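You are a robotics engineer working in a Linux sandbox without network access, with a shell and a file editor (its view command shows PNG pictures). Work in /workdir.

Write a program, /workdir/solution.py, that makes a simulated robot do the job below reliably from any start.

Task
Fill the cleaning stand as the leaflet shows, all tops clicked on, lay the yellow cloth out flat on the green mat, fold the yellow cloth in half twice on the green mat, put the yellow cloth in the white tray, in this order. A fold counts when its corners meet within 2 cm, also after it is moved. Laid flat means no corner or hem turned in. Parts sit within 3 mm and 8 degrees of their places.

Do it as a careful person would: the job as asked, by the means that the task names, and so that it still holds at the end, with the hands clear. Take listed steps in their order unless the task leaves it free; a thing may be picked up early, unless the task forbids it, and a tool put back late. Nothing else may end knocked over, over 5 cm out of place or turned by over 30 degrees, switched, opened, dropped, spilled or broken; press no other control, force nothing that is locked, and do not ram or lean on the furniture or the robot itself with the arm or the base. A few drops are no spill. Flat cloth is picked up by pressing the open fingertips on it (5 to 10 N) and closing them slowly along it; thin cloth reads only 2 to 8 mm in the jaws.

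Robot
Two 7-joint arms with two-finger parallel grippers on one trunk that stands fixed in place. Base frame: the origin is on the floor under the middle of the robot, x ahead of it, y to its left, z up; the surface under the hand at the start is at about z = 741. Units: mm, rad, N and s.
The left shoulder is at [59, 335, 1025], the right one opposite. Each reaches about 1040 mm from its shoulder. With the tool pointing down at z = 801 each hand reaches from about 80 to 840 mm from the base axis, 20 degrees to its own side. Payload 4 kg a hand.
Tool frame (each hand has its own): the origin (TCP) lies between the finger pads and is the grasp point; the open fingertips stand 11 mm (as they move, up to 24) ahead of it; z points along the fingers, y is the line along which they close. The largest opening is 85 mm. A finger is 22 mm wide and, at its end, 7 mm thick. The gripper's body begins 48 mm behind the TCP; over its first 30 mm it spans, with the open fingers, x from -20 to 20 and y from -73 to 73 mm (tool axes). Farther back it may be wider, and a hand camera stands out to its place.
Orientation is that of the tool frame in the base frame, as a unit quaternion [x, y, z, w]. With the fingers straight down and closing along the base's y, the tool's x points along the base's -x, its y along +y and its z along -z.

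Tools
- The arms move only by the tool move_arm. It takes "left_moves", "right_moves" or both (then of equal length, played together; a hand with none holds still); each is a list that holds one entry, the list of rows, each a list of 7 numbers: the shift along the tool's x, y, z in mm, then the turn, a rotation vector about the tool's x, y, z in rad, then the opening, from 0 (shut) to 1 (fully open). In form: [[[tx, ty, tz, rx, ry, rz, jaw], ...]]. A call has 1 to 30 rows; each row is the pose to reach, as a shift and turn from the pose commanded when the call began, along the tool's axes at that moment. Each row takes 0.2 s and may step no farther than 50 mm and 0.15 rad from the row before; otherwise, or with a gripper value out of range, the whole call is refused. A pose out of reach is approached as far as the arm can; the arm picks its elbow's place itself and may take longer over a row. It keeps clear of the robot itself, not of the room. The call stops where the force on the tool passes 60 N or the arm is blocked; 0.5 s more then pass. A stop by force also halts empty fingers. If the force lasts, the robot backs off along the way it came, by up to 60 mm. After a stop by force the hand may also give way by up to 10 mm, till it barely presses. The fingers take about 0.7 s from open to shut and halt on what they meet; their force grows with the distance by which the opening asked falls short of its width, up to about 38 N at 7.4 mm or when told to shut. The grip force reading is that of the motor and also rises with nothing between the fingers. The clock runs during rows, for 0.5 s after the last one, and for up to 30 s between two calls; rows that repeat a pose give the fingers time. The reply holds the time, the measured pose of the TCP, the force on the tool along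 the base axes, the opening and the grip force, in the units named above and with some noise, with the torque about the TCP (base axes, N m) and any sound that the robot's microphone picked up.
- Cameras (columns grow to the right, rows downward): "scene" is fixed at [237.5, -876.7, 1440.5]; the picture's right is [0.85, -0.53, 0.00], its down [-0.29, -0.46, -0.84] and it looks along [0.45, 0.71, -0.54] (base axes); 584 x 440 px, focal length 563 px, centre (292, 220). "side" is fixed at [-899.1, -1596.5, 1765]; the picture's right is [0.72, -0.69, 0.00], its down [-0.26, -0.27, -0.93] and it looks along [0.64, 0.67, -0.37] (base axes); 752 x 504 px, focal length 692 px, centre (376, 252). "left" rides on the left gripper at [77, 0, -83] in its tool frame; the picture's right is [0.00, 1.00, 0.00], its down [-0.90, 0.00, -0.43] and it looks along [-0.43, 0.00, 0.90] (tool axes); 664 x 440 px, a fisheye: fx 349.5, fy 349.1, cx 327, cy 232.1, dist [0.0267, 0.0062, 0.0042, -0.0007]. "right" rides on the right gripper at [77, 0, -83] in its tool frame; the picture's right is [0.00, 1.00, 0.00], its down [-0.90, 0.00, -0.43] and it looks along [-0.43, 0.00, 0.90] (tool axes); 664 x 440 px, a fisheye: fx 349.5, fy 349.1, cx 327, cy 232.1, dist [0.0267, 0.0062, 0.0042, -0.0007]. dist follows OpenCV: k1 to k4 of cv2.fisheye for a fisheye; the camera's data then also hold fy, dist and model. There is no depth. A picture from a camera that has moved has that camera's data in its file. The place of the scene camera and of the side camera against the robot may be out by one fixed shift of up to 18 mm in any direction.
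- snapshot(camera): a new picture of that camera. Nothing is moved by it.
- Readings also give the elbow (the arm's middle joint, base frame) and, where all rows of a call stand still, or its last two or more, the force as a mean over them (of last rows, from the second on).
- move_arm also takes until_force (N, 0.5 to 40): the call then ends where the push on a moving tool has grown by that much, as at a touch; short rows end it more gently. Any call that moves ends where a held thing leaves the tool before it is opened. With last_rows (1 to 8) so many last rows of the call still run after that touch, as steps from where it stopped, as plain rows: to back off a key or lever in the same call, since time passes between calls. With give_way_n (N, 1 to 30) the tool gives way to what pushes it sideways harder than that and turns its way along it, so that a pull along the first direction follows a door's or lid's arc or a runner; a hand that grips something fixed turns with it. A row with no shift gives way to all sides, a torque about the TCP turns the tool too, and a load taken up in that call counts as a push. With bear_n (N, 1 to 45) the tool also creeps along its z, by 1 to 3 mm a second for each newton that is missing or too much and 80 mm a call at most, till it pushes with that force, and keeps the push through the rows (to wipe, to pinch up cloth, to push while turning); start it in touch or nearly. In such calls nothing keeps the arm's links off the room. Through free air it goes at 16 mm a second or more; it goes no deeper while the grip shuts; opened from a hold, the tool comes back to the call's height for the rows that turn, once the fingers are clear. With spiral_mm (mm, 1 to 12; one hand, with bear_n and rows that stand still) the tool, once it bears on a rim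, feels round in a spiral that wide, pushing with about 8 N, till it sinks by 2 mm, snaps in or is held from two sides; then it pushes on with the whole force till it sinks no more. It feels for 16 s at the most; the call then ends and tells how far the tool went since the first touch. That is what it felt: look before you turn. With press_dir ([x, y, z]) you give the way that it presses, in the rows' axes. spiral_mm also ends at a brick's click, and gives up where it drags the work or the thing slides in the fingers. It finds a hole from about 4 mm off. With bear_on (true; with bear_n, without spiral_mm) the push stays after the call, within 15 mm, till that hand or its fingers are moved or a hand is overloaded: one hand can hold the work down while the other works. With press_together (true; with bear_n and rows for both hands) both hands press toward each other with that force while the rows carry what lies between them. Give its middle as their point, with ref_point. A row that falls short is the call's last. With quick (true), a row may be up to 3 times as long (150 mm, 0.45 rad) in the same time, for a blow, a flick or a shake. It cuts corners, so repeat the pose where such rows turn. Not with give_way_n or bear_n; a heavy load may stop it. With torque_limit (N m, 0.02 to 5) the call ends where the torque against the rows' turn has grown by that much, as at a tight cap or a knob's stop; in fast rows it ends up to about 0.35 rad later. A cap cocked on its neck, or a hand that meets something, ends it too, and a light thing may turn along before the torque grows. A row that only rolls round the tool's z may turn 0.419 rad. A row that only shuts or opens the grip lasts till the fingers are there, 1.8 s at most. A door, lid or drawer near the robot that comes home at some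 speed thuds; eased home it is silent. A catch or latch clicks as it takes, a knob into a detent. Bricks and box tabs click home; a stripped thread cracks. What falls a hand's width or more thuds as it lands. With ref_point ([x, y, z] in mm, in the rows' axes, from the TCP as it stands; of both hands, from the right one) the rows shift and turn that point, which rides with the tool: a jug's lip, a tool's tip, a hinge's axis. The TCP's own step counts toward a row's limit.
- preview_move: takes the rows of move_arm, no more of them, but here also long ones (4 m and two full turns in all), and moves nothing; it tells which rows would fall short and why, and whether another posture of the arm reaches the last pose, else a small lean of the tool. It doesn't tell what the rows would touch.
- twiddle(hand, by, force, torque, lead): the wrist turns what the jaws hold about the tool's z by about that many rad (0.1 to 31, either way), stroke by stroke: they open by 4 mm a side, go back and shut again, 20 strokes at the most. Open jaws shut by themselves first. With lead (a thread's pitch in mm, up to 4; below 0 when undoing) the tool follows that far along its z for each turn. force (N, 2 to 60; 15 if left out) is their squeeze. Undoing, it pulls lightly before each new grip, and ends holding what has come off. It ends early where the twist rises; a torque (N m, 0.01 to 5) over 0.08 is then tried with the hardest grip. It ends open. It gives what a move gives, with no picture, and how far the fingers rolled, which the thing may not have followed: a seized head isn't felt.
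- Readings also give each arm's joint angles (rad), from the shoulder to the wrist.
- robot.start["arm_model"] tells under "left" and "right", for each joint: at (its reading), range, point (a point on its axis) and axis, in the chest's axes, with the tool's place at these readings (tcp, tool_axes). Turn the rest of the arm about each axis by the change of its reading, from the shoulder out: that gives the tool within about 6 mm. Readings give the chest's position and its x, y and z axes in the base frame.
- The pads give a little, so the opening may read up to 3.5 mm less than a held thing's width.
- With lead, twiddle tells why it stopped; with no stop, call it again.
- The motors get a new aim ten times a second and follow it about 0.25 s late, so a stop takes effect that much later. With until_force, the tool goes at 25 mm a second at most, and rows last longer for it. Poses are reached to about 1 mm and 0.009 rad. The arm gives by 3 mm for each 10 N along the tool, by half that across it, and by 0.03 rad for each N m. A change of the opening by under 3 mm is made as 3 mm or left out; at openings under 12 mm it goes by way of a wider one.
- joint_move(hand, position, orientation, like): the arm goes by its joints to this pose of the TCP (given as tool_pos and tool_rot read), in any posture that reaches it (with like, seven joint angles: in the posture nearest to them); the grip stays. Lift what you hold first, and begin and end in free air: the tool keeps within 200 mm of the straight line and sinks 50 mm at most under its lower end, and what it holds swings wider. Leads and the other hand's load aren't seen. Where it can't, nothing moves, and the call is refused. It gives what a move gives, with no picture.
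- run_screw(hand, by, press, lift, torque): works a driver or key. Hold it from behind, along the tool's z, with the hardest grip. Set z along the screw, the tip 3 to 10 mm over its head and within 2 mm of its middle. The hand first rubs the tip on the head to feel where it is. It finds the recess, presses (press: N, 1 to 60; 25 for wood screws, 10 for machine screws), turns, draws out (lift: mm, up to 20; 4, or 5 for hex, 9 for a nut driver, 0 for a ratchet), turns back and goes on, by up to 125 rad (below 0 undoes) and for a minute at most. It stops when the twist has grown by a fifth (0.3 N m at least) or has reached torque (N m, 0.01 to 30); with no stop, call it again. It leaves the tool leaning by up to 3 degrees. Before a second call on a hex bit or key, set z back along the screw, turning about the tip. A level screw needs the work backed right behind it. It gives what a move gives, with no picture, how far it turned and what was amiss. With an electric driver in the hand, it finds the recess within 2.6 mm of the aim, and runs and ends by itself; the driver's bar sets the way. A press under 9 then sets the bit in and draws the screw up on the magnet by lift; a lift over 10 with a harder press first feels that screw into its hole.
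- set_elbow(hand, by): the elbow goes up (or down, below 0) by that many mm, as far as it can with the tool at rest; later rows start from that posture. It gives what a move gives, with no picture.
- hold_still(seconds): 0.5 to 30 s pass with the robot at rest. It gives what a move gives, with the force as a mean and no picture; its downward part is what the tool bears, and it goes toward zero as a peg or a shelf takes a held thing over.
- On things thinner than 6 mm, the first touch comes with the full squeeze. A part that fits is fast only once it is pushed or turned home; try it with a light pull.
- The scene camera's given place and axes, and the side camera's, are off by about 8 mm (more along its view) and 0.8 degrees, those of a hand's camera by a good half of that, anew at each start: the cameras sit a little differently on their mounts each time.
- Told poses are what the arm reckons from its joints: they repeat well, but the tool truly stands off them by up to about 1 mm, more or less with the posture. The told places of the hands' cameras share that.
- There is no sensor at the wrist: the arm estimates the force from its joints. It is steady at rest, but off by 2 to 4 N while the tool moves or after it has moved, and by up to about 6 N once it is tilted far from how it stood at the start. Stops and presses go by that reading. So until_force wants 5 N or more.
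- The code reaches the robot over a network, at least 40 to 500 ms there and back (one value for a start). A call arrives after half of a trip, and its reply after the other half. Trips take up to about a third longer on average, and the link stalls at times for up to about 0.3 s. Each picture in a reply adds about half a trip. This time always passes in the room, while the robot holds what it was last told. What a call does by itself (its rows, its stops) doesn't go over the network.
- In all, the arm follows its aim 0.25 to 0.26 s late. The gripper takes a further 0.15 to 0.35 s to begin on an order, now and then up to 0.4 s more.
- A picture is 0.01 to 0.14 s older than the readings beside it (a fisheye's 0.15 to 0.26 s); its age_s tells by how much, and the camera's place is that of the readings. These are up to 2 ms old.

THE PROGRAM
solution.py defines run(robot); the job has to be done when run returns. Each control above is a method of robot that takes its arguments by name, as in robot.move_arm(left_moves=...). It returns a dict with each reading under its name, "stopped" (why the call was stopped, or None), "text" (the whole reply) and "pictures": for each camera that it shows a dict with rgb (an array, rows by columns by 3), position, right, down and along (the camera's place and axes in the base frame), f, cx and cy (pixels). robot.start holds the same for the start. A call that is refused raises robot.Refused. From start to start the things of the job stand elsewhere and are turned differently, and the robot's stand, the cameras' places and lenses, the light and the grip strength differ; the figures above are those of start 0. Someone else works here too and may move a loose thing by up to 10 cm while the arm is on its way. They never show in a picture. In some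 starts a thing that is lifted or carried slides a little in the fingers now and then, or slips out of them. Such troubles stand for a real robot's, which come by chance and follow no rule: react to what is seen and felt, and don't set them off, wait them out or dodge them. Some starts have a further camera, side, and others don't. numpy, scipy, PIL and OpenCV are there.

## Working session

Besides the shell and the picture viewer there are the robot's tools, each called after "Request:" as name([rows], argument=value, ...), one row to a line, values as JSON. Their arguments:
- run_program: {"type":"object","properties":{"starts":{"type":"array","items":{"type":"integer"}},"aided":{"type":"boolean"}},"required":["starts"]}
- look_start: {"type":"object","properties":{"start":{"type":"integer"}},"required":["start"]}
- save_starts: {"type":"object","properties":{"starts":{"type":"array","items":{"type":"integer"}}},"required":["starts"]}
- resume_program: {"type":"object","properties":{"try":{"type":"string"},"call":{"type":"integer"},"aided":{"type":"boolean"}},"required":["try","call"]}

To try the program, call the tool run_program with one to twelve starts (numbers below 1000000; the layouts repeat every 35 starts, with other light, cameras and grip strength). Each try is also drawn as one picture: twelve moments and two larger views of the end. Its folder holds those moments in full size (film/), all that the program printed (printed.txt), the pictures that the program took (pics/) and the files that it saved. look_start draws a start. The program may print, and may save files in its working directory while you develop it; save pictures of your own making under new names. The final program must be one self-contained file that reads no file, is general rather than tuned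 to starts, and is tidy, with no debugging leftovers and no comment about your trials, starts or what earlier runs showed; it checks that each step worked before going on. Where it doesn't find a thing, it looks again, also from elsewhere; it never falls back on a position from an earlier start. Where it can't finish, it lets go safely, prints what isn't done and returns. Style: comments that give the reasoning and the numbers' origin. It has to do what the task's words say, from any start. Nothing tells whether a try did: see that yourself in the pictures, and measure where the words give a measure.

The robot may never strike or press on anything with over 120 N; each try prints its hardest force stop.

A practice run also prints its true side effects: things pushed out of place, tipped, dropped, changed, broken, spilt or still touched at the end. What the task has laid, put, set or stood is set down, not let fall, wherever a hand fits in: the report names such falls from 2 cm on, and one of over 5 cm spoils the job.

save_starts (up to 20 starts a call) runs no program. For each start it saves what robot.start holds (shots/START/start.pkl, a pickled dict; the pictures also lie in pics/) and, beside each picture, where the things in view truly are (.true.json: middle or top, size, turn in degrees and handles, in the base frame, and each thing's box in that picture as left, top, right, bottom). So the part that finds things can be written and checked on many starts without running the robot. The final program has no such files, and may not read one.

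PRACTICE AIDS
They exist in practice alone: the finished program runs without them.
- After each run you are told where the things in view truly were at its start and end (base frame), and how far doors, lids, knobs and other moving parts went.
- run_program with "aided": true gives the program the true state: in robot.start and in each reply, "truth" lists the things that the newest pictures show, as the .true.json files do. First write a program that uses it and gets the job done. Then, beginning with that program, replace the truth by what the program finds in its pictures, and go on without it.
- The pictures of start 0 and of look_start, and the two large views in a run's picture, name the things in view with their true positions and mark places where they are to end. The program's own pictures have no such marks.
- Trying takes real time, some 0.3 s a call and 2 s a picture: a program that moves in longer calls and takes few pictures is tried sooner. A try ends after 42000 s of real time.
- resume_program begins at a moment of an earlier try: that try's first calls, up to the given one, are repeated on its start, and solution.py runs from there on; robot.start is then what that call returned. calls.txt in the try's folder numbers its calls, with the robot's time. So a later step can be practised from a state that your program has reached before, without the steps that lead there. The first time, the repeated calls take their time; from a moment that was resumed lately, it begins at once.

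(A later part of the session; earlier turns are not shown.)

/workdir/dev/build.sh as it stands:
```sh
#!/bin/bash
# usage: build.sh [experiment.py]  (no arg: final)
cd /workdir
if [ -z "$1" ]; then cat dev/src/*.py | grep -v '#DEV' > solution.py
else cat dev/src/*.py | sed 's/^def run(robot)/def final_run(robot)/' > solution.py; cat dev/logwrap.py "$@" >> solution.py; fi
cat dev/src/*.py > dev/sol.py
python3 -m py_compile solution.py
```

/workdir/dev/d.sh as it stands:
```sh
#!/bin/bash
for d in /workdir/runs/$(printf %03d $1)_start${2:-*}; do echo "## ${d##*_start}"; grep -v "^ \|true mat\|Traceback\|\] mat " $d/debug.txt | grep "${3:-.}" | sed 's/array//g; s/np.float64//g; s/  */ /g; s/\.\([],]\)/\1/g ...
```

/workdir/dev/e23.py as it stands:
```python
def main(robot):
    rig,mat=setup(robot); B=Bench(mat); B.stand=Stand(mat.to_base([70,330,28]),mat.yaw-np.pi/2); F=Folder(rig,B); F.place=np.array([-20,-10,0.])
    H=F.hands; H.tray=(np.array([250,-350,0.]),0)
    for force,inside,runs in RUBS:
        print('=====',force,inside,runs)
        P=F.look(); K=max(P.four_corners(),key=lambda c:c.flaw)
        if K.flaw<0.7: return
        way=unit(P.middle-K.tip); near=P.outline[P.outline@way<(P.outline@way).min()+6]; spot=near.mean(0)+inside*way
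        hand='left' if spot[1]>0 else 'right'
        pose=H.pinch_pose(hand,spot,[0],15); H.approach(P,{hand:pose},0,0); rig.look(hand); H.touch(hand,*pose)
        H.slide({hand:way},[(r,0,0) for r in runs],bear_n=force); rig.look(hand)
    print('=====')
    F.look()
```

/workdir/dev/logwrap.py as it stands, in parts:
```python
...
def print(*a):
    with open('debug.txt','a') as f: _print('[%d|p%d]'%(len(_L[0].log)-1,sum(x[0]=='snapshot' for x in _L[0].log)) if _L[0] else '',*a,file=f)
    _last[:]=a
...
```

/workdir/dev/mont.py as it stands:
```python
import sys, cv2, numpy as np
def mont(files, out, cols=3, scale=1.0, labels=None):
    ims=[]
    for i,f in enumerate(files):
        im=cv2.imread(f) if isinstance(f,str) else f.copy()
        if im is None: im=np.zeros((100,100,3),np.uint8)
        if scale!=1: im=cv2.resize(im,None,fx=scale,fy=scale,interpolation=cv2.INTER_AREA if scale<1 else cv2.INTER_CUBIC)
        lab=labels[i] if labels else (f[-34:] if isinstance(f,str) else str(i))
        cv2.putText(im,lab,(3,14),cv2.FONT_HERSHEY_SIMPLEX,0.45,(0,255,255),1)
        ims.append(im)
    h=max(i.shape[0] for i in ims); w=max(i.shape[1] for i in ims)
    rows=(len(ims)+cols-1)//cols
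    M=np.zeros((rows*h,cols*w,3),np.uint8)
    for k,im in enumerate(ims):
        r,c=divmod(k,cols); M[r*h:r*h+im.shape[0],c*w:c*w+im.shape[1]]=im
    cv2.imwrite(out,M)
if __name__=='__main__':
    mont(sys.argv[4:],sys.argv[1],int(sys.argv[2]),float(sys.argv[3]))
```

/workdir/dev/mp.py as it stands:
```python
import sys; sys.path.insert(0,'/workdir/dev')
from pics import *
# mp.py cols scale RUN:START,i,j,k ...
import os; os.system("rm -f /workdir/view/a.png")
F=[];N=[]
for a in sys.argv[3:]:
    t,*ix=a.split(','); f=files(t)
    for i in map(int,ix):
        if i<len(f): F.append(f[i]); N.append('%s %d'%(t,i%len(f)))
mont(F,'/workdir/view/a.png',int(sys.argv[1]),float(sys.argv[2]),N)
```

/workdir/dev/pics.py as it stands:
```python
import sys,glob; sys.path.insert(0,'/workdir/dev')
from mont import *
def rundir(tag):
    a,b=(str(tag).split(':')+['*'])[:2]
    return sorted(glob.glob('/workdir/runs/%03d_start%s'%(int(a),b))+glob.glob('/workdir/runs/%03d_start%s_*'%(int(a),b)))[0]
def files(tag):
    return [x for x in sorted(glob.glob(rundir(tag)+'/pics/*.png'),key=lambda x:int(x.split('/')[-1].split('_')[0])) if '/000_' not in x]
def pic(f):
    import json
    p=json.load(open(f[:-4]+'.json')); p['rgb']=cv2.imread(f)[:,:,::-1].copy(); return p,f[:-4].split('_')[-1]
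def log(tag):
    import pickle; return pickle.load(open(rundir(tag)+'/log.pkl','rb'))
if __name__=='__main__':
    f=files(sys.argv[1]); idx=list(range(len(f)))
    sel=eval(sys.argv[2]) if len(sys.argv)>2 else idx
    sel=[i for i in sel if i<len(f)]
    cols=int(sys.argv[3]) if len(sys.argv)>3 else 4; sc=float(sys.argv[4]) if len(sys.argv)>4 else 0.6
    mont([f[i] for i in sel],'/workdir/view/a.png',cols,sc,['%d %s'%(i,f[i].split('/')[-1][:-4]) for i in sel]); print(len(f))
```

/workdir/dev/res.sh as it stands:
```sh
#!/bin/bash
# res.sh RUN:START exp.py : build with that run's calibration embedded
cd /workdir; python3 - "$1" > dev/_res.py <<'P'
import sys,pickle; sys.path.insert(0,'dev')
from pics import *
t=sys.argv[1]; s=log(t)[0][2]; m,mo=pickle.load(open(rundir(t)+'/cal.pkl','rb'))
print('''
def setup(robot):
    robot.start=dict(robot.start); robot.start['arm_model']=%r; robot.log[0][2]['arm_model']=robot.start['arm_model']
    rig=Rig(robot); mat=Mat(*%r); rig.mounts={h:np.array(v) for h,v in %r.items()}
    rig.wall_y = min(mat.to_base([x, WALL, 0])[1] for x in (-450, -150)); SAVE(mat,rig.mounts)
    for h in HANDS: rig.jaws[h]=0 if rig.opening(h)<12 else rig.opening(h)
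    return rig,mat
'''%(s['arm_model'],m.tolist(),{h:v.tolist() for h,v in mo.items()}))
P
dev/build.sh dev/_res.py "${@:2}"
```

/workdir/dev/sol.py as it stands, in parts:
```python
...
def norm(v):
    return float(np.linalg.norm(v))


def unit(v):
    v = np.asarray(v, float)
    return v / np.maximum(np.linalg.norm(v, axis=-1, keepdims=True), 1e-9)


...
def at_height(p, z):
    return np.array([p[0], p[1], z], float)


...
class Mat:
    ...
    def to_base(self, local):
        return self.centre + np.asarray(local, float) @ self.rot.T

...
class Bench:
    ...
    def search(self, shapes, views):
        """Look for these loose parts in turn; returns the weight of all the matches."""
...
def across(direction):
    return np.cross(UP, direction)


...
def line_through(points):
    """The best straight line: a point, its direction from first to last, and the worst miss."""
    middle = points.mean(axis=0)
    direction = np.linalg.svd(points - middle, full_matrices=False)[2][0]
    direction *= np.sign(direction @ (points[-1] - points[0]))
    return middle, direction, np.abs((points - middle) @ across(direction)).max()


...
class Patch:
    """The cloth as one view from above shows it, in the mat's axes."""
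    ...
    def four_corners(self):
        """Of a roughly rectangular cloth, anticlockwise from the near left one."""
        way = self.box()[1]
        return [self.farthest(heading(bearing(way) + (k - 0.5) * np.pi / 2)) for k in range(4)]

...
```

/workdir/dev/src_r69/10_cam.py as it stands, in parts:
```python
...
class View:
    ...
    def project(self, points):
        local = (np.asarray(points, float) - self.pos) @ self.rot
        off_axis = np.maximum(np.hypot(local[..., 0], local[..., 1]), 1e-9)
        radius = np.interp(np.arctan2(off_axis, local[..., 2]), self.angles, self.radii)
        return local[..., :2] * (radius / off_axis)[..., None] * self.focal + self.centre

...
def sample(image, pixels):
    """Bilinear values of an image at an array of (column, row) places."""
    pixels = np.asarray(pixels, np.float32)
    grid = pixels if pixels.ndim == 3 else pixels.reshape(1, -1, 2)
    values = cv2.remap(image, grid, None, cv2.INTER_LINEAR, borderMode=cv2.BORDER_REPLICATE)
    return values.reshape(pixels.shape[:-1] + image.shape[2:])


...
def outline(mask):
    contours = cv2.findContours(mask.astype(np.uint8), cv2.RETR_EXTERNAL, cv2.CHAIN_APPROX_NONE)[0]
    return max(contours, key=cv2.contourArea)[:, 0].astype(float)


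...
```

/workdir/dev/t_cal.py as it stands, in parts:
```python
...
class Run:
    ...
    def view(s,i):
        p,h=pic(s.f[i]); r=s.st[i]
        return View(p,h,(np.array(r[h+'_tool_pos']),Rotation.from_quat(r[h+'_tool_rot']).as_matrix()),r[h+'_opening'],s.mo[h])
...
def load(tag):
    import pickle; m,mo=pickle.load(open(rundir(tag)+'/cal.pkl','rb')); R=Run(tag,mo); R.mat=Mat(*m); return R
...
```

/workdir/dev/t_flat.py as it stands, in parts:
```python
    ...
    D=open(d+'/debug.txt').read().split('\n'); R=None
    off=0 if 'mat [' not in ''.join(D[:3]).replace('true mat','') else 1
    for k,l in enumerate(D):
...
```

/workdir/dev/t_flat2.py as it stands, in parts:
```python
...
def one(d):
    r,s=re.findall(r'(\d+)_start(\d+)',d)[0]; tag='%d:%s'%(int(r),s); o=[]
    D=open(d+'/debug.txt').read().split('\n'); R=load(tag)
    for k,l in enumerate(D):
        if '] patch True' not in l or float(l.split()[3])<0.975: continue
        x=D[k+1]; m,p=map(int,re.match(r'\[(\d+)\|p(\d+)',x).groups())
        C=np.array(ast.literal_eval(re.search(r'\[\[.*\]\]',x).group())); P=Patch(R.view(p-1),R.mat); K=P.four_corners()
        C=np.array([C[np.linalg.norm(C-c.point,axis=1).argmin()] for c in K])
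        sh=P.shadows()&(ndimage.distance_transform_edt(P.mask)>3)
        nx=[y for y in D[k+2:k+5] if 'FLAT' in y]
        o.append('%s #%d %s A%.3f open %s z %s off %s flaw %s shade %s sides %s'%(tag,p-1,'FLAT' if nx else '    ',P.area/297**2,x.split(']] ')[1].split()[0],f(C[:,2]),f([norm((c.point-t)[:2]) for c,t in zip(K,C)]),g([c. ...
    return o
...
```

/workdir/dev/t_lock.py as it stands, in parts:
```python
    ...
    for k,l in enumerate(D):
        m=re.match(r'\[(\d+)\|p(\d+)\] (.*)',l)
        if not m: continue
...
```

View /workdir/view/a.png

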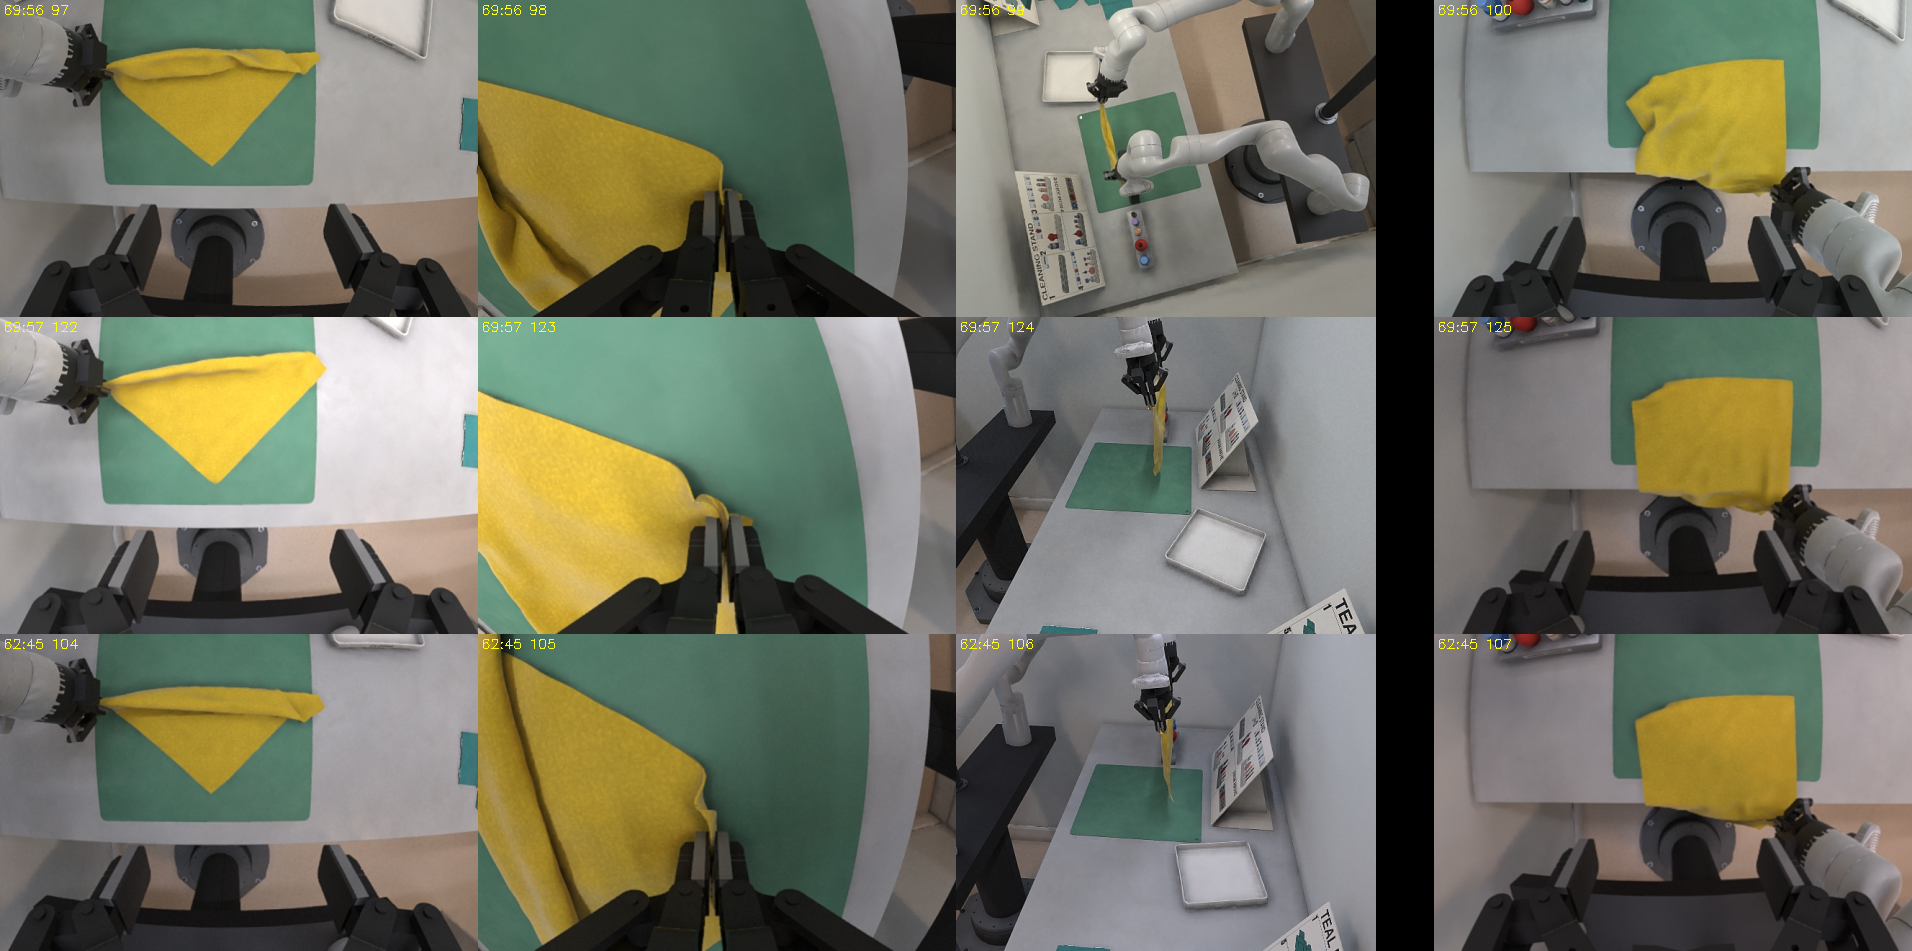

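```bash
cd /workdir/dev && cat > t_lock2.py <<'E'
import re,ast,glob,sys,numpy as np
f=lambda a:str(np.round(a).astype(int).tolist()).replace(' ','')
g=lambda t:np.array(ast.literal_eval(re.search(r'\[\[.*\]\]',t).group()),float)
for run in sys.argv[1:]:
  for d in sorted(glob.glob('/workdir/runs/%03d_start*'%int(run))):
    D=open(d+'/debug.txt').read().split('\n')
    for k,l in enumerate(D):
        if '] next' not in l or 'felt' not in D[k+1]: continue
        T=g(D[k-1]); pos=np.array([float(x) for x in re.search(r'right \[(.*?)\]',D[k+1])[1].split()])
        cl=[x for x in D[k:] if 'CLOTH' in x]
        if len(cl)<3 or 'hang' not in cl[0]: continue
        H,L,F=g(cl[0]),g(cl[1]),g(cl[2]); ch=g([x for x in D[:k] if 'CLOTH hang ' in x][-1])
        A=T[:,1].argmax(); ap=[(A+1)%4,(A+3)%4]; Dd=max(ap,key=lambda i:H[i,2]); O=(Dd+2)%4; R=(A+2)%4
        P=re.search(r"'right', ([\d.]+)",[x for x in D[k:] if 'pinched' in x][0])[1]
        print(d[-10:],'other',O,'P',P,'chord z',f(ch[[Dd,O],2]),'apex',f(T[Dd]-pos),'oth',f(T[O]-pos),'| hang O',f(H[O]-H[A]),'R',f(H[R]-H[Dd]),'| laid',f(L[O]-L[R]),'|',re.search(r'p(\d+)',cl[2])[1],f(F[O]-F[R]))
E
python3 t_lock2.py 62 69
```

```text
62_start26 other 2 P 2.6 chord z [91,145] apex [-33,13,2] oth [47,60,2] | hang O [-11,-90,-156] R [2,48,-232] | laid [-113,191,0] | 88 [0,216,0]
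62_start30 other 2 P 2.4 chord z [99,217] apex [-35,10,2] oth [114,7,2] | hang O [-17,-23,-177] R [13,26,-238] | laid [-107,253,-1] | 115 [-31,272,0]
62_start31 other 3 P 3.2 chord z [159,155] apex [-33,13,7] oth [-40,-47,4] | hang O [-13,-268,-23] R [-6,-32,-220] | laid [-240,-1,9] | 106 [-50,43,212]
62_start31 other 3 P 2.7 chord z [126,181] apex [-32,-3,28] oth [24,-15,2] | hang O [-1,-8,-209] R [40,-31,-229] | laid [-63,270,-1] | 125 [-14,276,0]
62_start37 other 2 P 2.0 chord z [111,202] apex [-35,11,2] oth [85,-7,2] | hang O [-26,1,-201] R [20,17,-235] | laid [-94,254,-1] | 105 [-29,277,0]
62_start38 other 0 P 2.5 chord z [124,272] apex [-33,11,2] oth [47,-32,3] | hang O [9,-211,-161] R [40,19,-232] | laid [-92,81,0] | 85 [-42,113,9]
62_start39 other 3 P 2.3 chord z [136,192] apex [-30,16,2] oth [75,-42,2] | hang O [-2,-94,-149] R [32,-10,-215] | laid [-95,163,-2] | 149 [-1,186,6]
62_start40 other 2 P 2.4 chord z [108,212] apex [-34,10,2] oth [100,11,2] | hang O [-4,15,-167] R [6,42,-231] | laid [-97,267,0] | 105 [-24,277,0]
62_start44 other 2 P 2.1 chord z [109,201] apex [-35,10,2] oth [90,10,2] | hang O [-26,5,-190] R [8,24,-237] | laid [-96,258,0] | 121 [-30,275,0]
62_start44 other 1 P 3.3 chord z [177,162] apex [22,35,2] oth [1,18,12] | hang O [1,-194,0] R [59,-30,-253] | laid [-241,30,-11] | 164 [-78,-9,239]
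62_start45 other 3 P 2.4 chord z [111,176] apex [-35,8,6] oth [33,10,1] | hang O [-9,-12,-205] R [52,-26,-216] | laid [-68,278,-3] | 109 [-15,281,-2]
62_start46 other 2 P 2.3 chord z [158,105] apex [13,86,5] oth [-37,5,2] | hang O [16,-278,4] R [66,-17,-234] | laid [-254,-33,-9] | 85 [-272,105,-10]
62_start46 other 2 P 2.7 chord z [138,282] apex [-36,3,2] oth [78,101,4] | hang O [94,-51,-170] R [-18,-4,-213] | laid [-14,289,-1] | 118 [2,287,-1]
62_start47 other 2 P 2.0 chord z [114,217] apex [-35,8,2] oth [119,-7,2] | hang O [-21,-12,-176] R [22,33,-236] | laid [-100,260,-3] | 110 [-34,277,0]
62_start48 other 0 P 3.2 chord z [115,298] apex [-34,9,5] oth [186,58,32] | hang O [-18,-2,-187] R [33,26,-232] | laid [-96,263,0] | 103 [-29,281,0]
62_start48 other 3 P 2.8 chord z [84,162] apex [-32,12,9] oth [62,-40,5] | hang O [-36,-46,-200] R [13,-24,-222] | laid [-85,260,-3] | 144 [-36,272,-1]
69_start49 other 2 P 2.5 chord z [26,100] apex [-35,5,2] oth [72,27,2] | hang O [-28,12,-161] R [10,42,-233] | laid [-105,265,0] | 104 [-29,283,0]
69_start50 other 0 P 2.3 chord z [2,61] apex [-35,9,2] oth [14,71,5] | hang O [31,-100,-167] R [17,33,-233] | laid [-52,163,0] | 87 [48,157,1]
69_start51 other 2 P 1.9 chord z [11,85] apex [-33,10,2] oth [77,10,2] | hang O [-29,4,-192] R [-12,14,-237] | laid [-82,271,0] | 110 [-29,280,0]
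69_start51 other 2 P 1.9 chord z [3,106] apex [-34,8,2] oth [125,7,2] | hang O [-25,3,-188] R [-2,7,-240] | laid [-88,259,0] | 156 [-30,278,0]
69_start52 other 2 P 2.0 chord z [10,115] apex [-35,9,1] oth [151,4,1] | hang O [-39,-16,-191] R [6,14,-236] | laid [-98,257,0] | 110 [-28,277,0]
69_start53 other 2 P 2.0 chord z [9,104] apex [-34,9,2] oth [111,22,2] | hang O [-42,45,-144] R [-3,35,-233] | laid [-79,286,0] | 104 [0,292,0]
69_start54 other 2 P 2.0 chord z [-11,51] apex [-33,13,2] oth [42,27,2] | hang O [-41,-28,-182] R [-7,0,-223] | laid [-95,266,0] | 88 [2,293,0]
69_start55 other 0 P 2.1 chord z [-4,57] apex [-34,12,2] oth [22,45,3] | hang O [-29,-23,-181] R [38,14,-234] | laid [-77,272,-2] | 95 [-27,282,-3]
69_start56 other 3 P 3.2 chord z [18,82] apex [-35,8,2] oth [36,12,2] | hang O [-39,-52,-185] R [20,15,-223] | laid [-90,261,-5] | 102 [-19,277,-4]
69_start56 other 0 P 2.3 chord z [9,80] apex [-36,6,1] oth [34,106,1] | hang O [-7,-91,-135] R [34,86,-197] | laid [-122,167,-15] | 130 [-36,247,-19]
69_start57 other 0 P 2.8 chord z [12,74] apex [-35,8,2] oth [32,44,4] | hang O [92,-45,-148] R [15,25,-234] | laid [-60,209,-3] | 89 [-75,224,-2]
69_start57 other 3 P 3.2 chord z [20,71] apex [-33,10,12] oth [24,9,2] | hang O [14,-12,-210] R [22,-9,-224] | laid [-69,270,-3] | 127 [-20,278,-1]
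69_start57 other 0 P 2.0 chord z [-8,40] apex [-36,10,2] oth [21,44,2] | hang O [-45,-33,-182] R [-7,24,-237] | laid [-94,237,1] | 158 [44,271,1]
69_start58 other 0 P 2.4 chord z [5,59] apex [-36,6,2] oth [9,67,3] | hang O [9,-194,-94] R [39,50,-233] | laid [-133,66,1] | 88 [-65,112,0]
69_start59 other 2 P 3.1 chord z [8,81] apex [-33,10,2] oth [85,2,2] | hang O [-21,-10,-207] R [14,19,-236] | laid [-78,264,0] | 114 [-24,272,0]
69_start60 other 2 P 1.9 chord z [57,31] apex [-29,22,2] oth [-46,-83,2] | hang O [-13,-33,-252] R [13,-62,-224] | laid [31,294,3] | 86 [7,289,2]
69_start60 other 0 P 2.2 chord z [17,120] apex [-34,9,13] oth [147,-19,2] | hang O [-12,2,-198] R [13,25,-232] | laid [-100,234,3] | 165 [3,260,3]
```

```bash
cd /workdir/dev && cat > hangc.py <<'E'
from pics import *
T=[]
for a in sys.argv[2:]:
    tag,i=a.split(','); im=cv2.imread(files(tag)[int(i)]); b,g,r=cv2.split(im.astype(float)); m=((np.minimum(r,g)-b)/(g+8)>0.45)
    n,lab,st,c=cv2.connectedComponentsWithStats(m.astype(np.uint8)); k=1+st[1:,4].argmax() if n>1 else 0
    t=cv2.resize(cv2.getRectSubPix(im,(170,170),tuple(c[k])),(400,400),interpolation=cv2.INTER_CUBIC); cv2.putText(t,a,(3,14),0,0.5,(0,0,255),1); T.append(t)
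cols=int(sys.argv[1])
while len(T)%cols: T.append(0*T[0])
cv2.imwrite('/workdir/view/a.png',np.vstack([np.hstack(T[k:k+cols]) for k in range(0,len(T),cols)]))
E
python3 hangc.py 4 69:49,101 69:51,107 69:52,107 69:53,101 69:54,85 69:59,111 69:55,92 62:47,107
```

```text
(no output)
```

View /workdir/view/a.png

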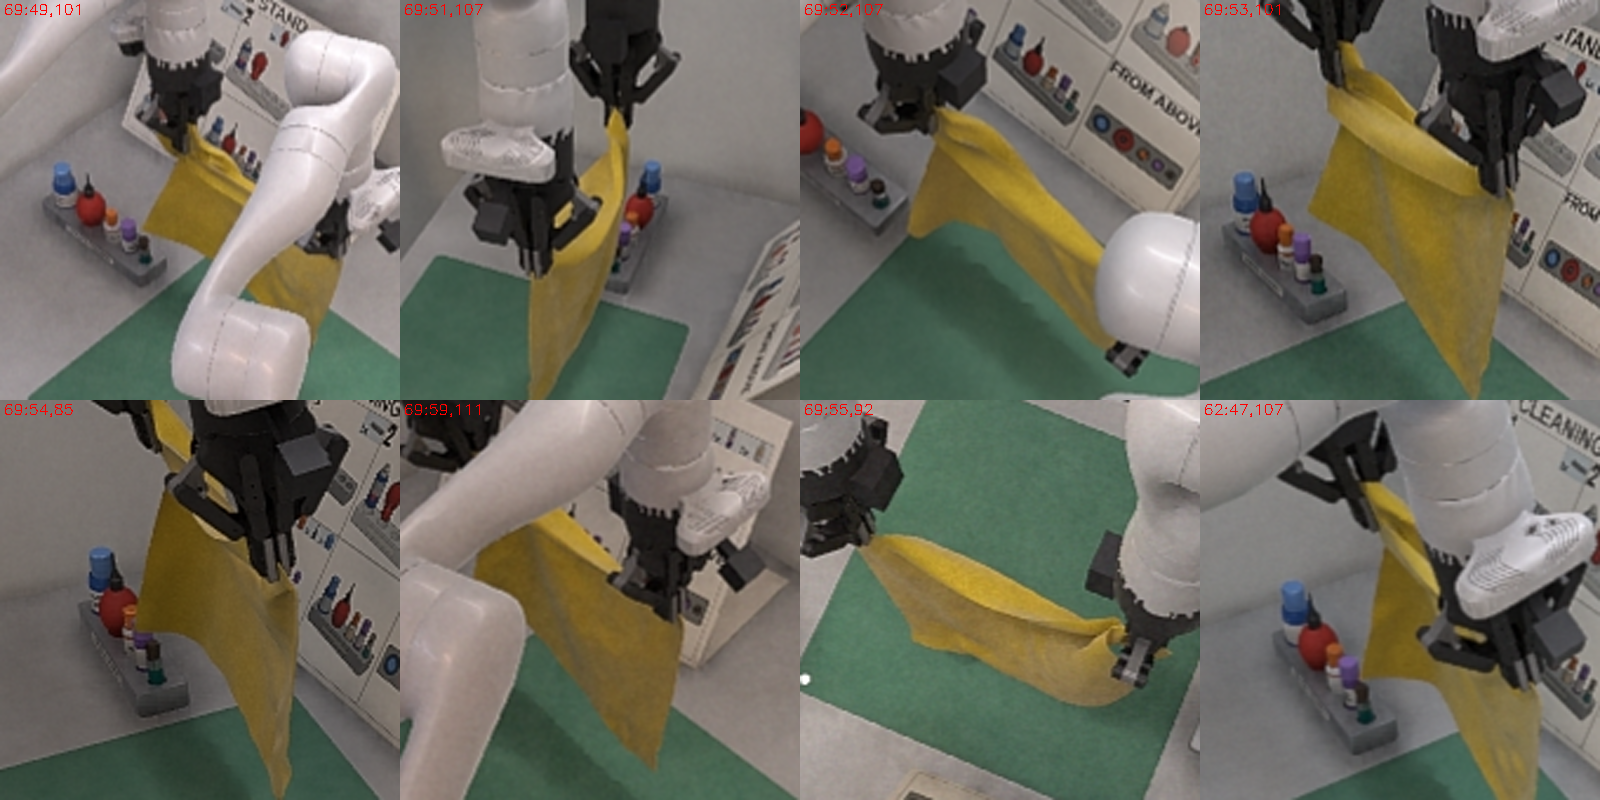

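```bash
cd /workdir && cat > dev/_p.py <<'E'
RUBS=[(10,6,[0]*6+list(range(0,41,4))),(20,2,[0]*8+list(range(0,41,4)))]
E
dev/res.sh 69:56 dev/_p.py dev/e23.py
```

```text
(no output)
```

Request:
resume_program(try="069_start56", call=493, aided=true)

```text
start 56: the program ran to its end; ended at 1163 s after 33 calls; force stops 0; side effects: none; picture: runs/073_start56/film.png
truly, at the start (base frame, mm): screen spray bottle middle [461.0, 386.0, 775.0], turned 101.0 degrees; dust blower bulb middle [523.0, 490.0, 771.0], turned 164.0 degrees; glue remover bottle middle [591.0, 421.0, 765.0], turned 45.0 degrees; swab tube middle [518.0, 307.0, 768.0], turned 104.0 degrees; lens brush middle [576.0, 303.0, 765.0], turned -112.0 degrees; spray cap middle [649.0, 426.0, 744.0], turned -5.0 degrees; blower nozzle middle [498.0, 236.0, 739.0], turned 173.0 degrees; dropper cap middle [665.0, 497.0, 739.0], turned 150.0 degrees; swab cap middle [645.0, 314.0, 740.0], turned -93.0 degrees; yellow cloth middle [652.0, -413.0, 750.0], its own corners [[720.0, -364.0, 731.0], [729.0, -444.0, 731.0], [590.0, -456.0, 731.0], [637.0, -325.0, 750.0]], 23% lying open; green mat top [687.0, 9.0, 733.0], turned -86.0 degrees; tray top [897.0, -335.0, 735.0], turned -100.0 degrees; cleaning stand middle [734.0, 343.0, 746.0], turned -86.0 degrees
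truly, at the end (base frame, mm): screen spray bottle middle [728.0, 418.0, 783.0], turned 99.0 degrees; dust blower bulb middle [732.0, 365.0, 779.0], turned 161.0 degrees; glue remover bottle middle [736.0, 316.0, 773.0], turned 41.0 degrees; swab tube middle [738.0, 282.0, 776.0], turned 68.0 degrees; lens brush middle [740.0, 253.0, 773.0], turned -112.0 degrees; spray cap middle [728.0, 418.0, 818.0], turned -41.0 degrees; blower nozzle middle [732.0, 365.0, 833.0], turned -100.0 degrees; dropper cap middle [736.0, 316.0, 801.0], turned 22.0 degrees; swab cap middle [738.0, 282.0, 808.0], turned -95.0 degrees; yellow cloth middle [654.0, 8.0, 735.0], its own corners [[813.0, -129.0, 736.0], [515.0, -143.0, 733.0], [500.0, 148.0, 733.0], [758.0, 113.0, 733.0]], 97% lying open; green mat top [687.0, 9.0, 733.0], turned -86.0 degrees; tray top [897.0, -335.0, 735.0], turned -100.0 degrees
real 73 s; CLOTH  [[117, -146, 4], [-182, -140, 1], [-177, 152, 1], [78, 99, 1]] 0.97 t 1162.6
```

```bash
cd /workdir; dev/d.sh 73 '*' . 120; cd dev; python3 mp.py 3 0.7 73:56,2,3,4,5,6,7
```

```text
## 56
[0|p0] ===== 10 6 [0, 0, 0, 0, 0, 0, 0, 4, 8, 12, 16, 20, 24, 28, 32, 36, 40]
[5|p1] patch True 1.00 box [299. 301] [294. 298. 299. 282] [0.4 0.3 0.5 1.4]
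[5|p1] CLOTH [[116, -146, 4], [-182, -140, 1], [-177, 152, 1], [103, 135, 1]] 1.0 t 1099.5
[11|p2] felt left [101.66 139.51 2.85] pitch 0.10
[12|p2] slid (([ 83, 113, 2]), ([ 6.2, 4.9, 11.2])) None
[14|p3] ===== 20 2 [0, 0, 0, 0, 0, 0, 0, 0, 0, 4, 8, 12, 16, 20, 24, 28, 32, 36, 40]
[19|p4] patch True 0.99 box [298. 300] [294. 297. 276. 278] [0.3 0.2 0.4 2.9]
[19|p4] CLOTH [[117, -146, 4], [-182, -140, 1], [-177, 152, 1], [97, 121, 1]] 1.0 t 1130.9
[25|p5] felt left [ 98.52 126.56 2.76] pitch 0.10
[26|p5] slid (([ 85, 104, 2]), ([ 8.9, 9.8, 21.6])) None
[28|p6] =====
[33|p7] patch True 0.96 box [298. 301] [294. 297. 263. 249] [0.4 0.2 0.3 5.2]
[33|p7] CLOTH [[117, -146, 4], [-182, -140, 1], [-177, 152, 1], [78, 99, 1]] 0.97 t 1162.6
```

View /workdir/view/a.png

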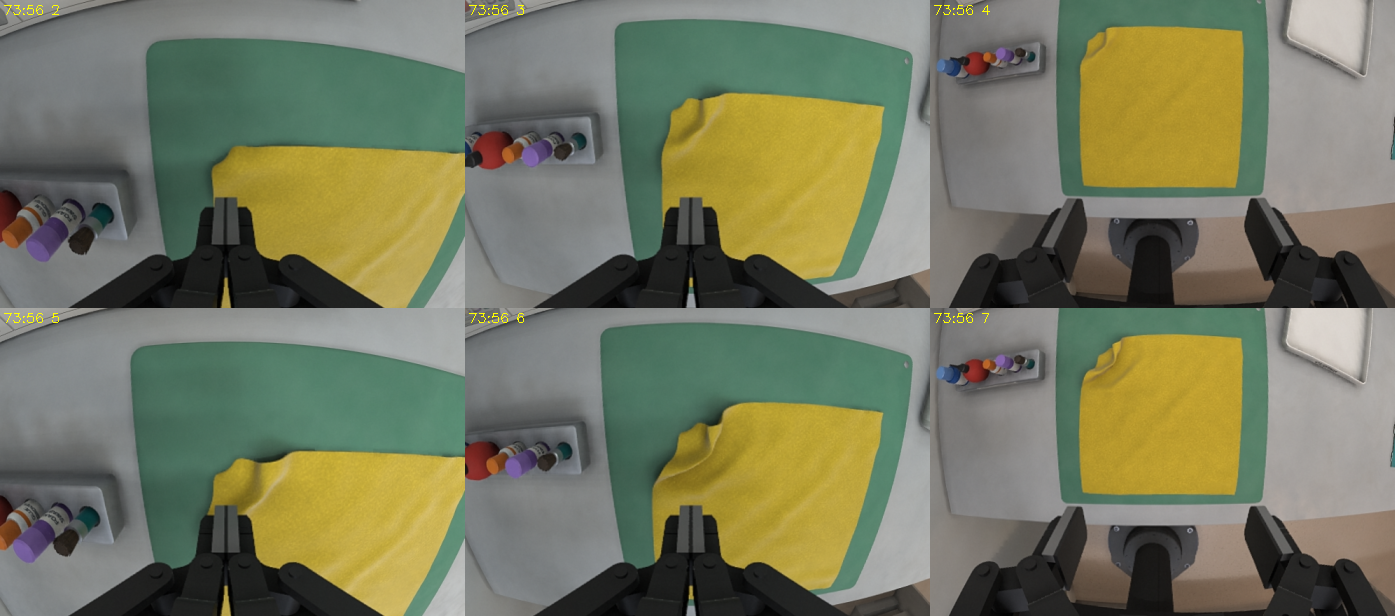

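```bash
cd /workdir/dev && sed -n 1,75p src/10_cam.py; cat > t_flat3.py <<'E'
from t_cal import *
import re,ast,glob
from multiprocessing import Pool
sol.print=lambda *a:0
def one(d):
    r,s=re.findall(r'(\d+)_start(\d+)',d)[0]; tag='%d:%s'%(int(r),s); o=[]
    D=open(d+'/debug.txt').read().split('\n'); R=load(tag); off=0 if 'mat [' not in ''.join(D[:3]).replace('true mat','') else 1
    for k,l in enumerate(D):
        if '] patch True' not in l or float(l.split()[3])<0.975: continue
        x=D[k+1]; m,p=map(int,re.match(r'\[(\d+)\|p(\d+)',x).groups())
        C=np.array(ast.literal_eval(re.search(r'\[\[.*\]\]',x).group())); V=R.view(p-off); P=Patch(V,R.mat); K=P.four_corners()
        light=cv2.GaussianBlur(sample(np.log(V.colour[...,1]+0.05),V.project(R.mat.to_base(P.grid))),(0,0),1.5); dd=ndimage.distance_transform_edt(P.mask)
        for j,c in enumerate(K):
            st=np.argmin(np.linalg.norm(P.outline-c.tip,axis=1)); reach=np.arange(200); S=[P.outline[(st+w*reach)%len(P.outline)] for w in (1,-1)]
            (a,f,ba),(b,g,bb)=(line_through(q[30:110]) for q in S); pt=a+f*((b-a)@across(g))/min(f@across(g),-0.3); inw=unit(f+g)
            cut=((P.outline-pt)@inw).min(); t=C[np.linalg.norm(C-pt,axis=1).argmin()]
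            z=light[(dd>4)&(np.linalg.norm(P.grid-c.point,axis=2)<35)]
            o.append((cut,np.median(z)-z.min(),'%s #%d.%d flaw %.1f true in %2.0f z %2d'%(tag,p-off,j,c.flaw,(at_height(t,0)-pt)@inw,t[2])))
    return o
ds=[d for run in sys.argv[1:] for d in sorted(glob.glob('/workdir/runs/%03d_start*'%int(run)))]
A=sum(Pool().map(one,ds),[])
print(len(A),np.percentile([a[0] for a in A],[5,50,80,90]),np.percentile([a[1] for a in A],[50,80,90,95]))
for a in sorted(A):
    if a[0]>6 or a[1]>0.1 or int(a[2].split()[-3])>10: print('cut %4.1f dark %.2f %s'%a)
E
python3 t_flat3.py 54 62 69 72
```

```text
# ---------------------------------------------------------------- pictures

class View:
    """A hand camera's picture and the fisheye projection that goes with it."""

    def __init__(self, picture, hand, tool_pose, opening, mount):
        self.hand, self.opening = hand, opening
        self.tool_pos, self.tool_rot = tool_pose
        self.rgb = np.ascontiguousarray(picture["rgb"], np.uint8)
        self.told_focal = np.array([picture["f"], picture.get("fy", picture["f"])], float)
        self.centre = np.array([picture["cx"], picture["cy"]], float)
        self.told_pos = np.array(picture["position"], float)
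        self.told_rot = np.column_stack([picture[k] for k in ("right", "down", "along")])
        # Radius in the picture (in focal lengths) against the angle off the axis.
        self.angles = np.linspace(0.0, 1.55, 400)
        if picture.get("model") == "fisheye":
            self.radii = self.angles * np.polyval([*picture["dist"][::-1], 1.0], self.angles ** 2)
        else:
            self.radii = np.tan(self.angles)
        self.remount(mount)
        # Bench and walls are grey, so the near-grey pixels give brightness and colour cast.
        raw = self.rgb.astype(np.float32)
        few = raw[::4, ::4].reshape(-1, 3)
        grey = few[(few.min(1) > 0.78 * few.max(1)) & (few.max(1) > 60)]
        self.colour = raw / (np.median(grey, axis=0) if len(grey) > 300 else np.float32(150))
        hsv = cv2.cvtColor(cv2.GaussianBlur(self.colour, (0, 0), 0.7), cv2.COLOR_RGB2HSV)
        self.hue, self.saturation, self.value = cv2.split(hsv)
        self.paint_maps = {}

    def hued(self, low, high, saturation, value=0.2):
        """Pixels with a hue from low to high (degrees, may pass 360)."""
        return (((self.hue - low) % 360 < high - low) & (self.saturation > saturation)
                & (self.value > value))

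    def remount(self, mount):
        """Correct the told data: shift and turn in camera axes, then focal length."""
        self.pos = self.told_pos + self.told_rot @ mount[:3]
        self.rot = self.told_rot @ turn(mount[3:6])
        self.focal = self.told_focal * (1 + mount[6])

    def project_tool(self, points):
        return self.project(self.tool_pos + np.asarray(points, float) @ self.tool_rot.T)

    def project(self, points):
        local = (np.asarray(points, float) - self.pos) @ self.rot
        off_axis = np.maximum(np.hypot(local[..., 0], local[..., 1]), 1e-9)
        radius = np.interp(np.arctan2(off_axis, local[..., 2]), self.angles, self.radii)
        return local[..., :2] * (radius / off_axis)[..., None] * self.focal + self.centre

    def rays(self, pixels):
        flat = (np.asarray(pixels, float) - self.centre) / self.focal
        angle = np.interp(np.linalg.norm(flat, axis=-1), self.radii, self.angles)[..., None]
        return np.concatenate([unit(flat) * np.sin(angle), np.cos(angle)], -1) @ self.rot.T

    def on_plane(self, pixels, z):
        rays = self.rays(pixels)
        return self.pos + rays * ((z - self.pos[2]) / np.minimum(rays[..., 2:], -1e-3))

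    def inside(self, pixels, margin=0):
        rows, columns = self.rgb.shape[:2]
        u, v = pixels[..., 0], pixels[..., 1]
        return (u >= margin) & (v >= margin) & (u <= columns - 1 - margin) & (v <= rows - 1 - margin)

    def covered_by(self, clouds, margin=2):
        """The pixels that the convex hulls of these point clouds hide."""
        mask = np.zeros(self.rgb.shape[:2], np.uint8)
        for cloud in clouds:
            cv2.fillConvexPoly(mask, cv2.convexHull(np.rint(self.project(cloud)).astype(np.int32)), 1)
        return cv2.dilate(mask, disc(margin)) > 0

    def own_fingers(self):
        return self.covered_by(self.tool_pos + box_corners(finger_boxes(self.opening)) @ self.tool_rot.T)


def disc(radius):
276 [1.24 3.4  5.04 6.01] [0.04 0.05 0.06 0.07]
cut  1.5 dark 0.09 54:6 #128.3 flaw 0.9 true in 30 z  2
cut  3.9 dark 0.12 69:51 #116.1 flaw 1.0 true in  2 z  0
cut  4.5 dark 0.29 69:56 #136.2 flaw 0.8 true in 13 z 22
cut  4.9 dark 0.09 72:56 #5.3 flaw 0.9 true in 17 z  1
cut  5.2 dark 0.05 62:31 #124.3 flaw 0.9 true in 29 z  1
cut  6.0 dark 0.04 54:16 #111.0 flaw 0.5 true in  5 z  1
cut  6.4 dark 0.06 62:31 #124.0 flaw 0.4 true in  8 z  8
cut  6.5 dark 0.02 54:8 #130.3 flaw 0.6 true in  5 z  2
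cut  6.6 dark 0.04 62:39 #155.2 flaw 0.5 true in  5 z  1
cut  6.6 dark 0.17 69:57 #164.3 flaw 1.6 true in  9 z  9
cut  6.8 dark 0.03 54:25 #97.1 flaw 0.6 true in  6 z  2
cut  7.3 dark 0.04 54:14 #166.0 flaw 0.7 true in  6 z  1
cut  7.3 dark 0.05 54:21 #151.3 flaw 0.5 true in  4 z  1
cut  7.5 dark 0.07 54:1 #130.0 flaw 0.4 true in  6 z  1
cut  7.6 dark 0.04 54:29 #117.2 flaw 0.6 true in  7 z  1
cut  7.7 dark 0.07 54:1 #130.3 flaw 1.0 true in 12 z 10
cut  7.8 dark 0.06 54:1 #137.3 flaw 1.6 true in 13 z 10
cut  8.0 dark 0.03 54:29 #110.3 flaw 0.7 true in  7 z  1
cut  8.3 dark 0.15 54:14 #166.3 flaw 0.9 true in 22 z  1
cut  8.4 dark 0.04 54:14 #174.3 flaw 0.9 true in  8 z  1
cut  8.4 dark 0.06 54:1 #144.3 flaw 1.2 true in 14 z 10
cut  8.5 dark 0.05 54:7 #172.2 flaw 1.2 true in 19 z  2
cut  8.8 dark 0.03 69:56 #101.3 flaw 0.9 true in 25 z  1
cut  8.9 dark 0.05 69:57 #133.2 flaw 1.4 true in 17 z  1
cut  9.3 dark 0.03 69:57 #140.2 flaw 1.9 true in  9 z  1
cut  9.4 dark 0.06 62:48 #143.3 flaw 1.5 true in 37 z  1
cut  9.9 dark 0.07 69:56 #108.3 flaw 1.4 true in 20 z  1
cut 10.2 dark 0.07 69:56 #115.3 flaw 1.3 true in 21 z  1
cut 10.4 dark 0.05 54:7 #165.3 flaw 1.7 true in 24 z  2
cut 10.4 dark 0.09 72:56 #1.3 flaw 1.4 true in 21 z  1
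cut 11.2 dark 0.43 62:31 #124.1 flaw 1.2 true in 14 z  8
cut 11.9 dark 0.04 62:45 #115.2 flaw 1.7 true in 21 z  1
cut 13.3 dark 0.09 72:56 #9.3 flaw 1.3 true in 23 z  1
```

```bash
cd /workdir && grep -h '\] tug' runs/069_start*/debug.txt runs/062_start*/debug.txt | sed 's/array//g; s/  */ /g; s/\.[0-9]*//g' | grep -v ' 0$' | cut -c1-200; grep -h '\] tug' runs/069_start*/debug.txt runs/062_start*/debug.txt | grep -v ' 0.0$' | awk '{print $NF}' | tr '\n' ' '; cd dev; python3 top.py 5 330 69:57,88,93,99 69:56,128,129 69:50,85,86 69:58,86,87 69:53,108
```

```text
[383|p86] tug {'left': ([-78, 119, 0]), 'right': ([-45, -64, 0])} {'left': ([144, 33, 0 ]), 'right': ([ 73, -138, 0])} -0
[604|p129] tug {'left': ([-133, 138, 0]), 'right': ([-67, -32, 0])} {'left': ([141 , 31, 0 ]), 'right': ([ 73, -138, 0])} -0
[370|p88] tug {'left': ([-75, 130, 0]), 'right': ([-45, -77, 0])} {'left': ([150, 56, 0 ]), 'right': ([ 73, -138, 0])} -0
[439|p100] tug {'left': ([-68, 112, 0]), 'right': ([-81, -85, 0])} {'left': ([199, 13, 0 ]), 'right': ([ 73, -138, 0])} -0
[732|p157] tug {'left': ([-72, 111, 0]), 'right': ([-45, -83, 0])} {'left': ([141, 45, 0 ]), 'right': ([ 73, -138, 0])} -0
[382|p87] tug {'left': ([-155, 80, 0]), 'right': ([-47, -64, 0])} {'left': ([62 , 41, 0 ]), 'right': ([ 73, -138, 0])} -0
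[956|p246] tug {'left': ([-84, 74, 0]), 'right': ([ -58, -108, 0])} {'left': ([118, 40, 0 ]), 'right': ([ 73, -138, 0])} -0
[684|p164] tug {'left': ([-75, 100, 0]), 'right': ([-41, -90, 0])} {'left': ([128, 46, 0 ]), 'right': ([ 73, -138, 0])} -0
[391|p87] tug {'left': ([-101, 128, 0]), 'right': ([-50, -57, 0])} {'left': ([136, 43, 0 ]), 'right': ([ 73, -138, 0])} -0
[375|p84] tug {'left': ([-133, 69, 0]), 'right': ([-45, -88, 0])} {'left': ([68, 41, 0 ]), 'right': ([ 73, -138, 0])} -0
[561|p148] tug {'left': ([-193, 56, 0]), 'right': ([-75, -80, 0])} {'left': ([42, 39, 0 ]), 'right': ([ 73, -138, 0])} -0
[370|p84] tug {'left': ([-202, 54, 0]), 'right': ([-66, -65, 0])} {'left': ([27 , 36, 0 ]), 'right': ([ 73, -138, 0])} -0
-0.5741859359612866 -0.7524478029415519 -0.5210192548404684 -0.630437931525741 -0.49661366987126987 -0.5873797068033066 -0.38964145858305577 -0.46933044583308176 -0.606650401167394 -0.4835541576727287 -0.5416754552404062 -0.5968711751323323 
```

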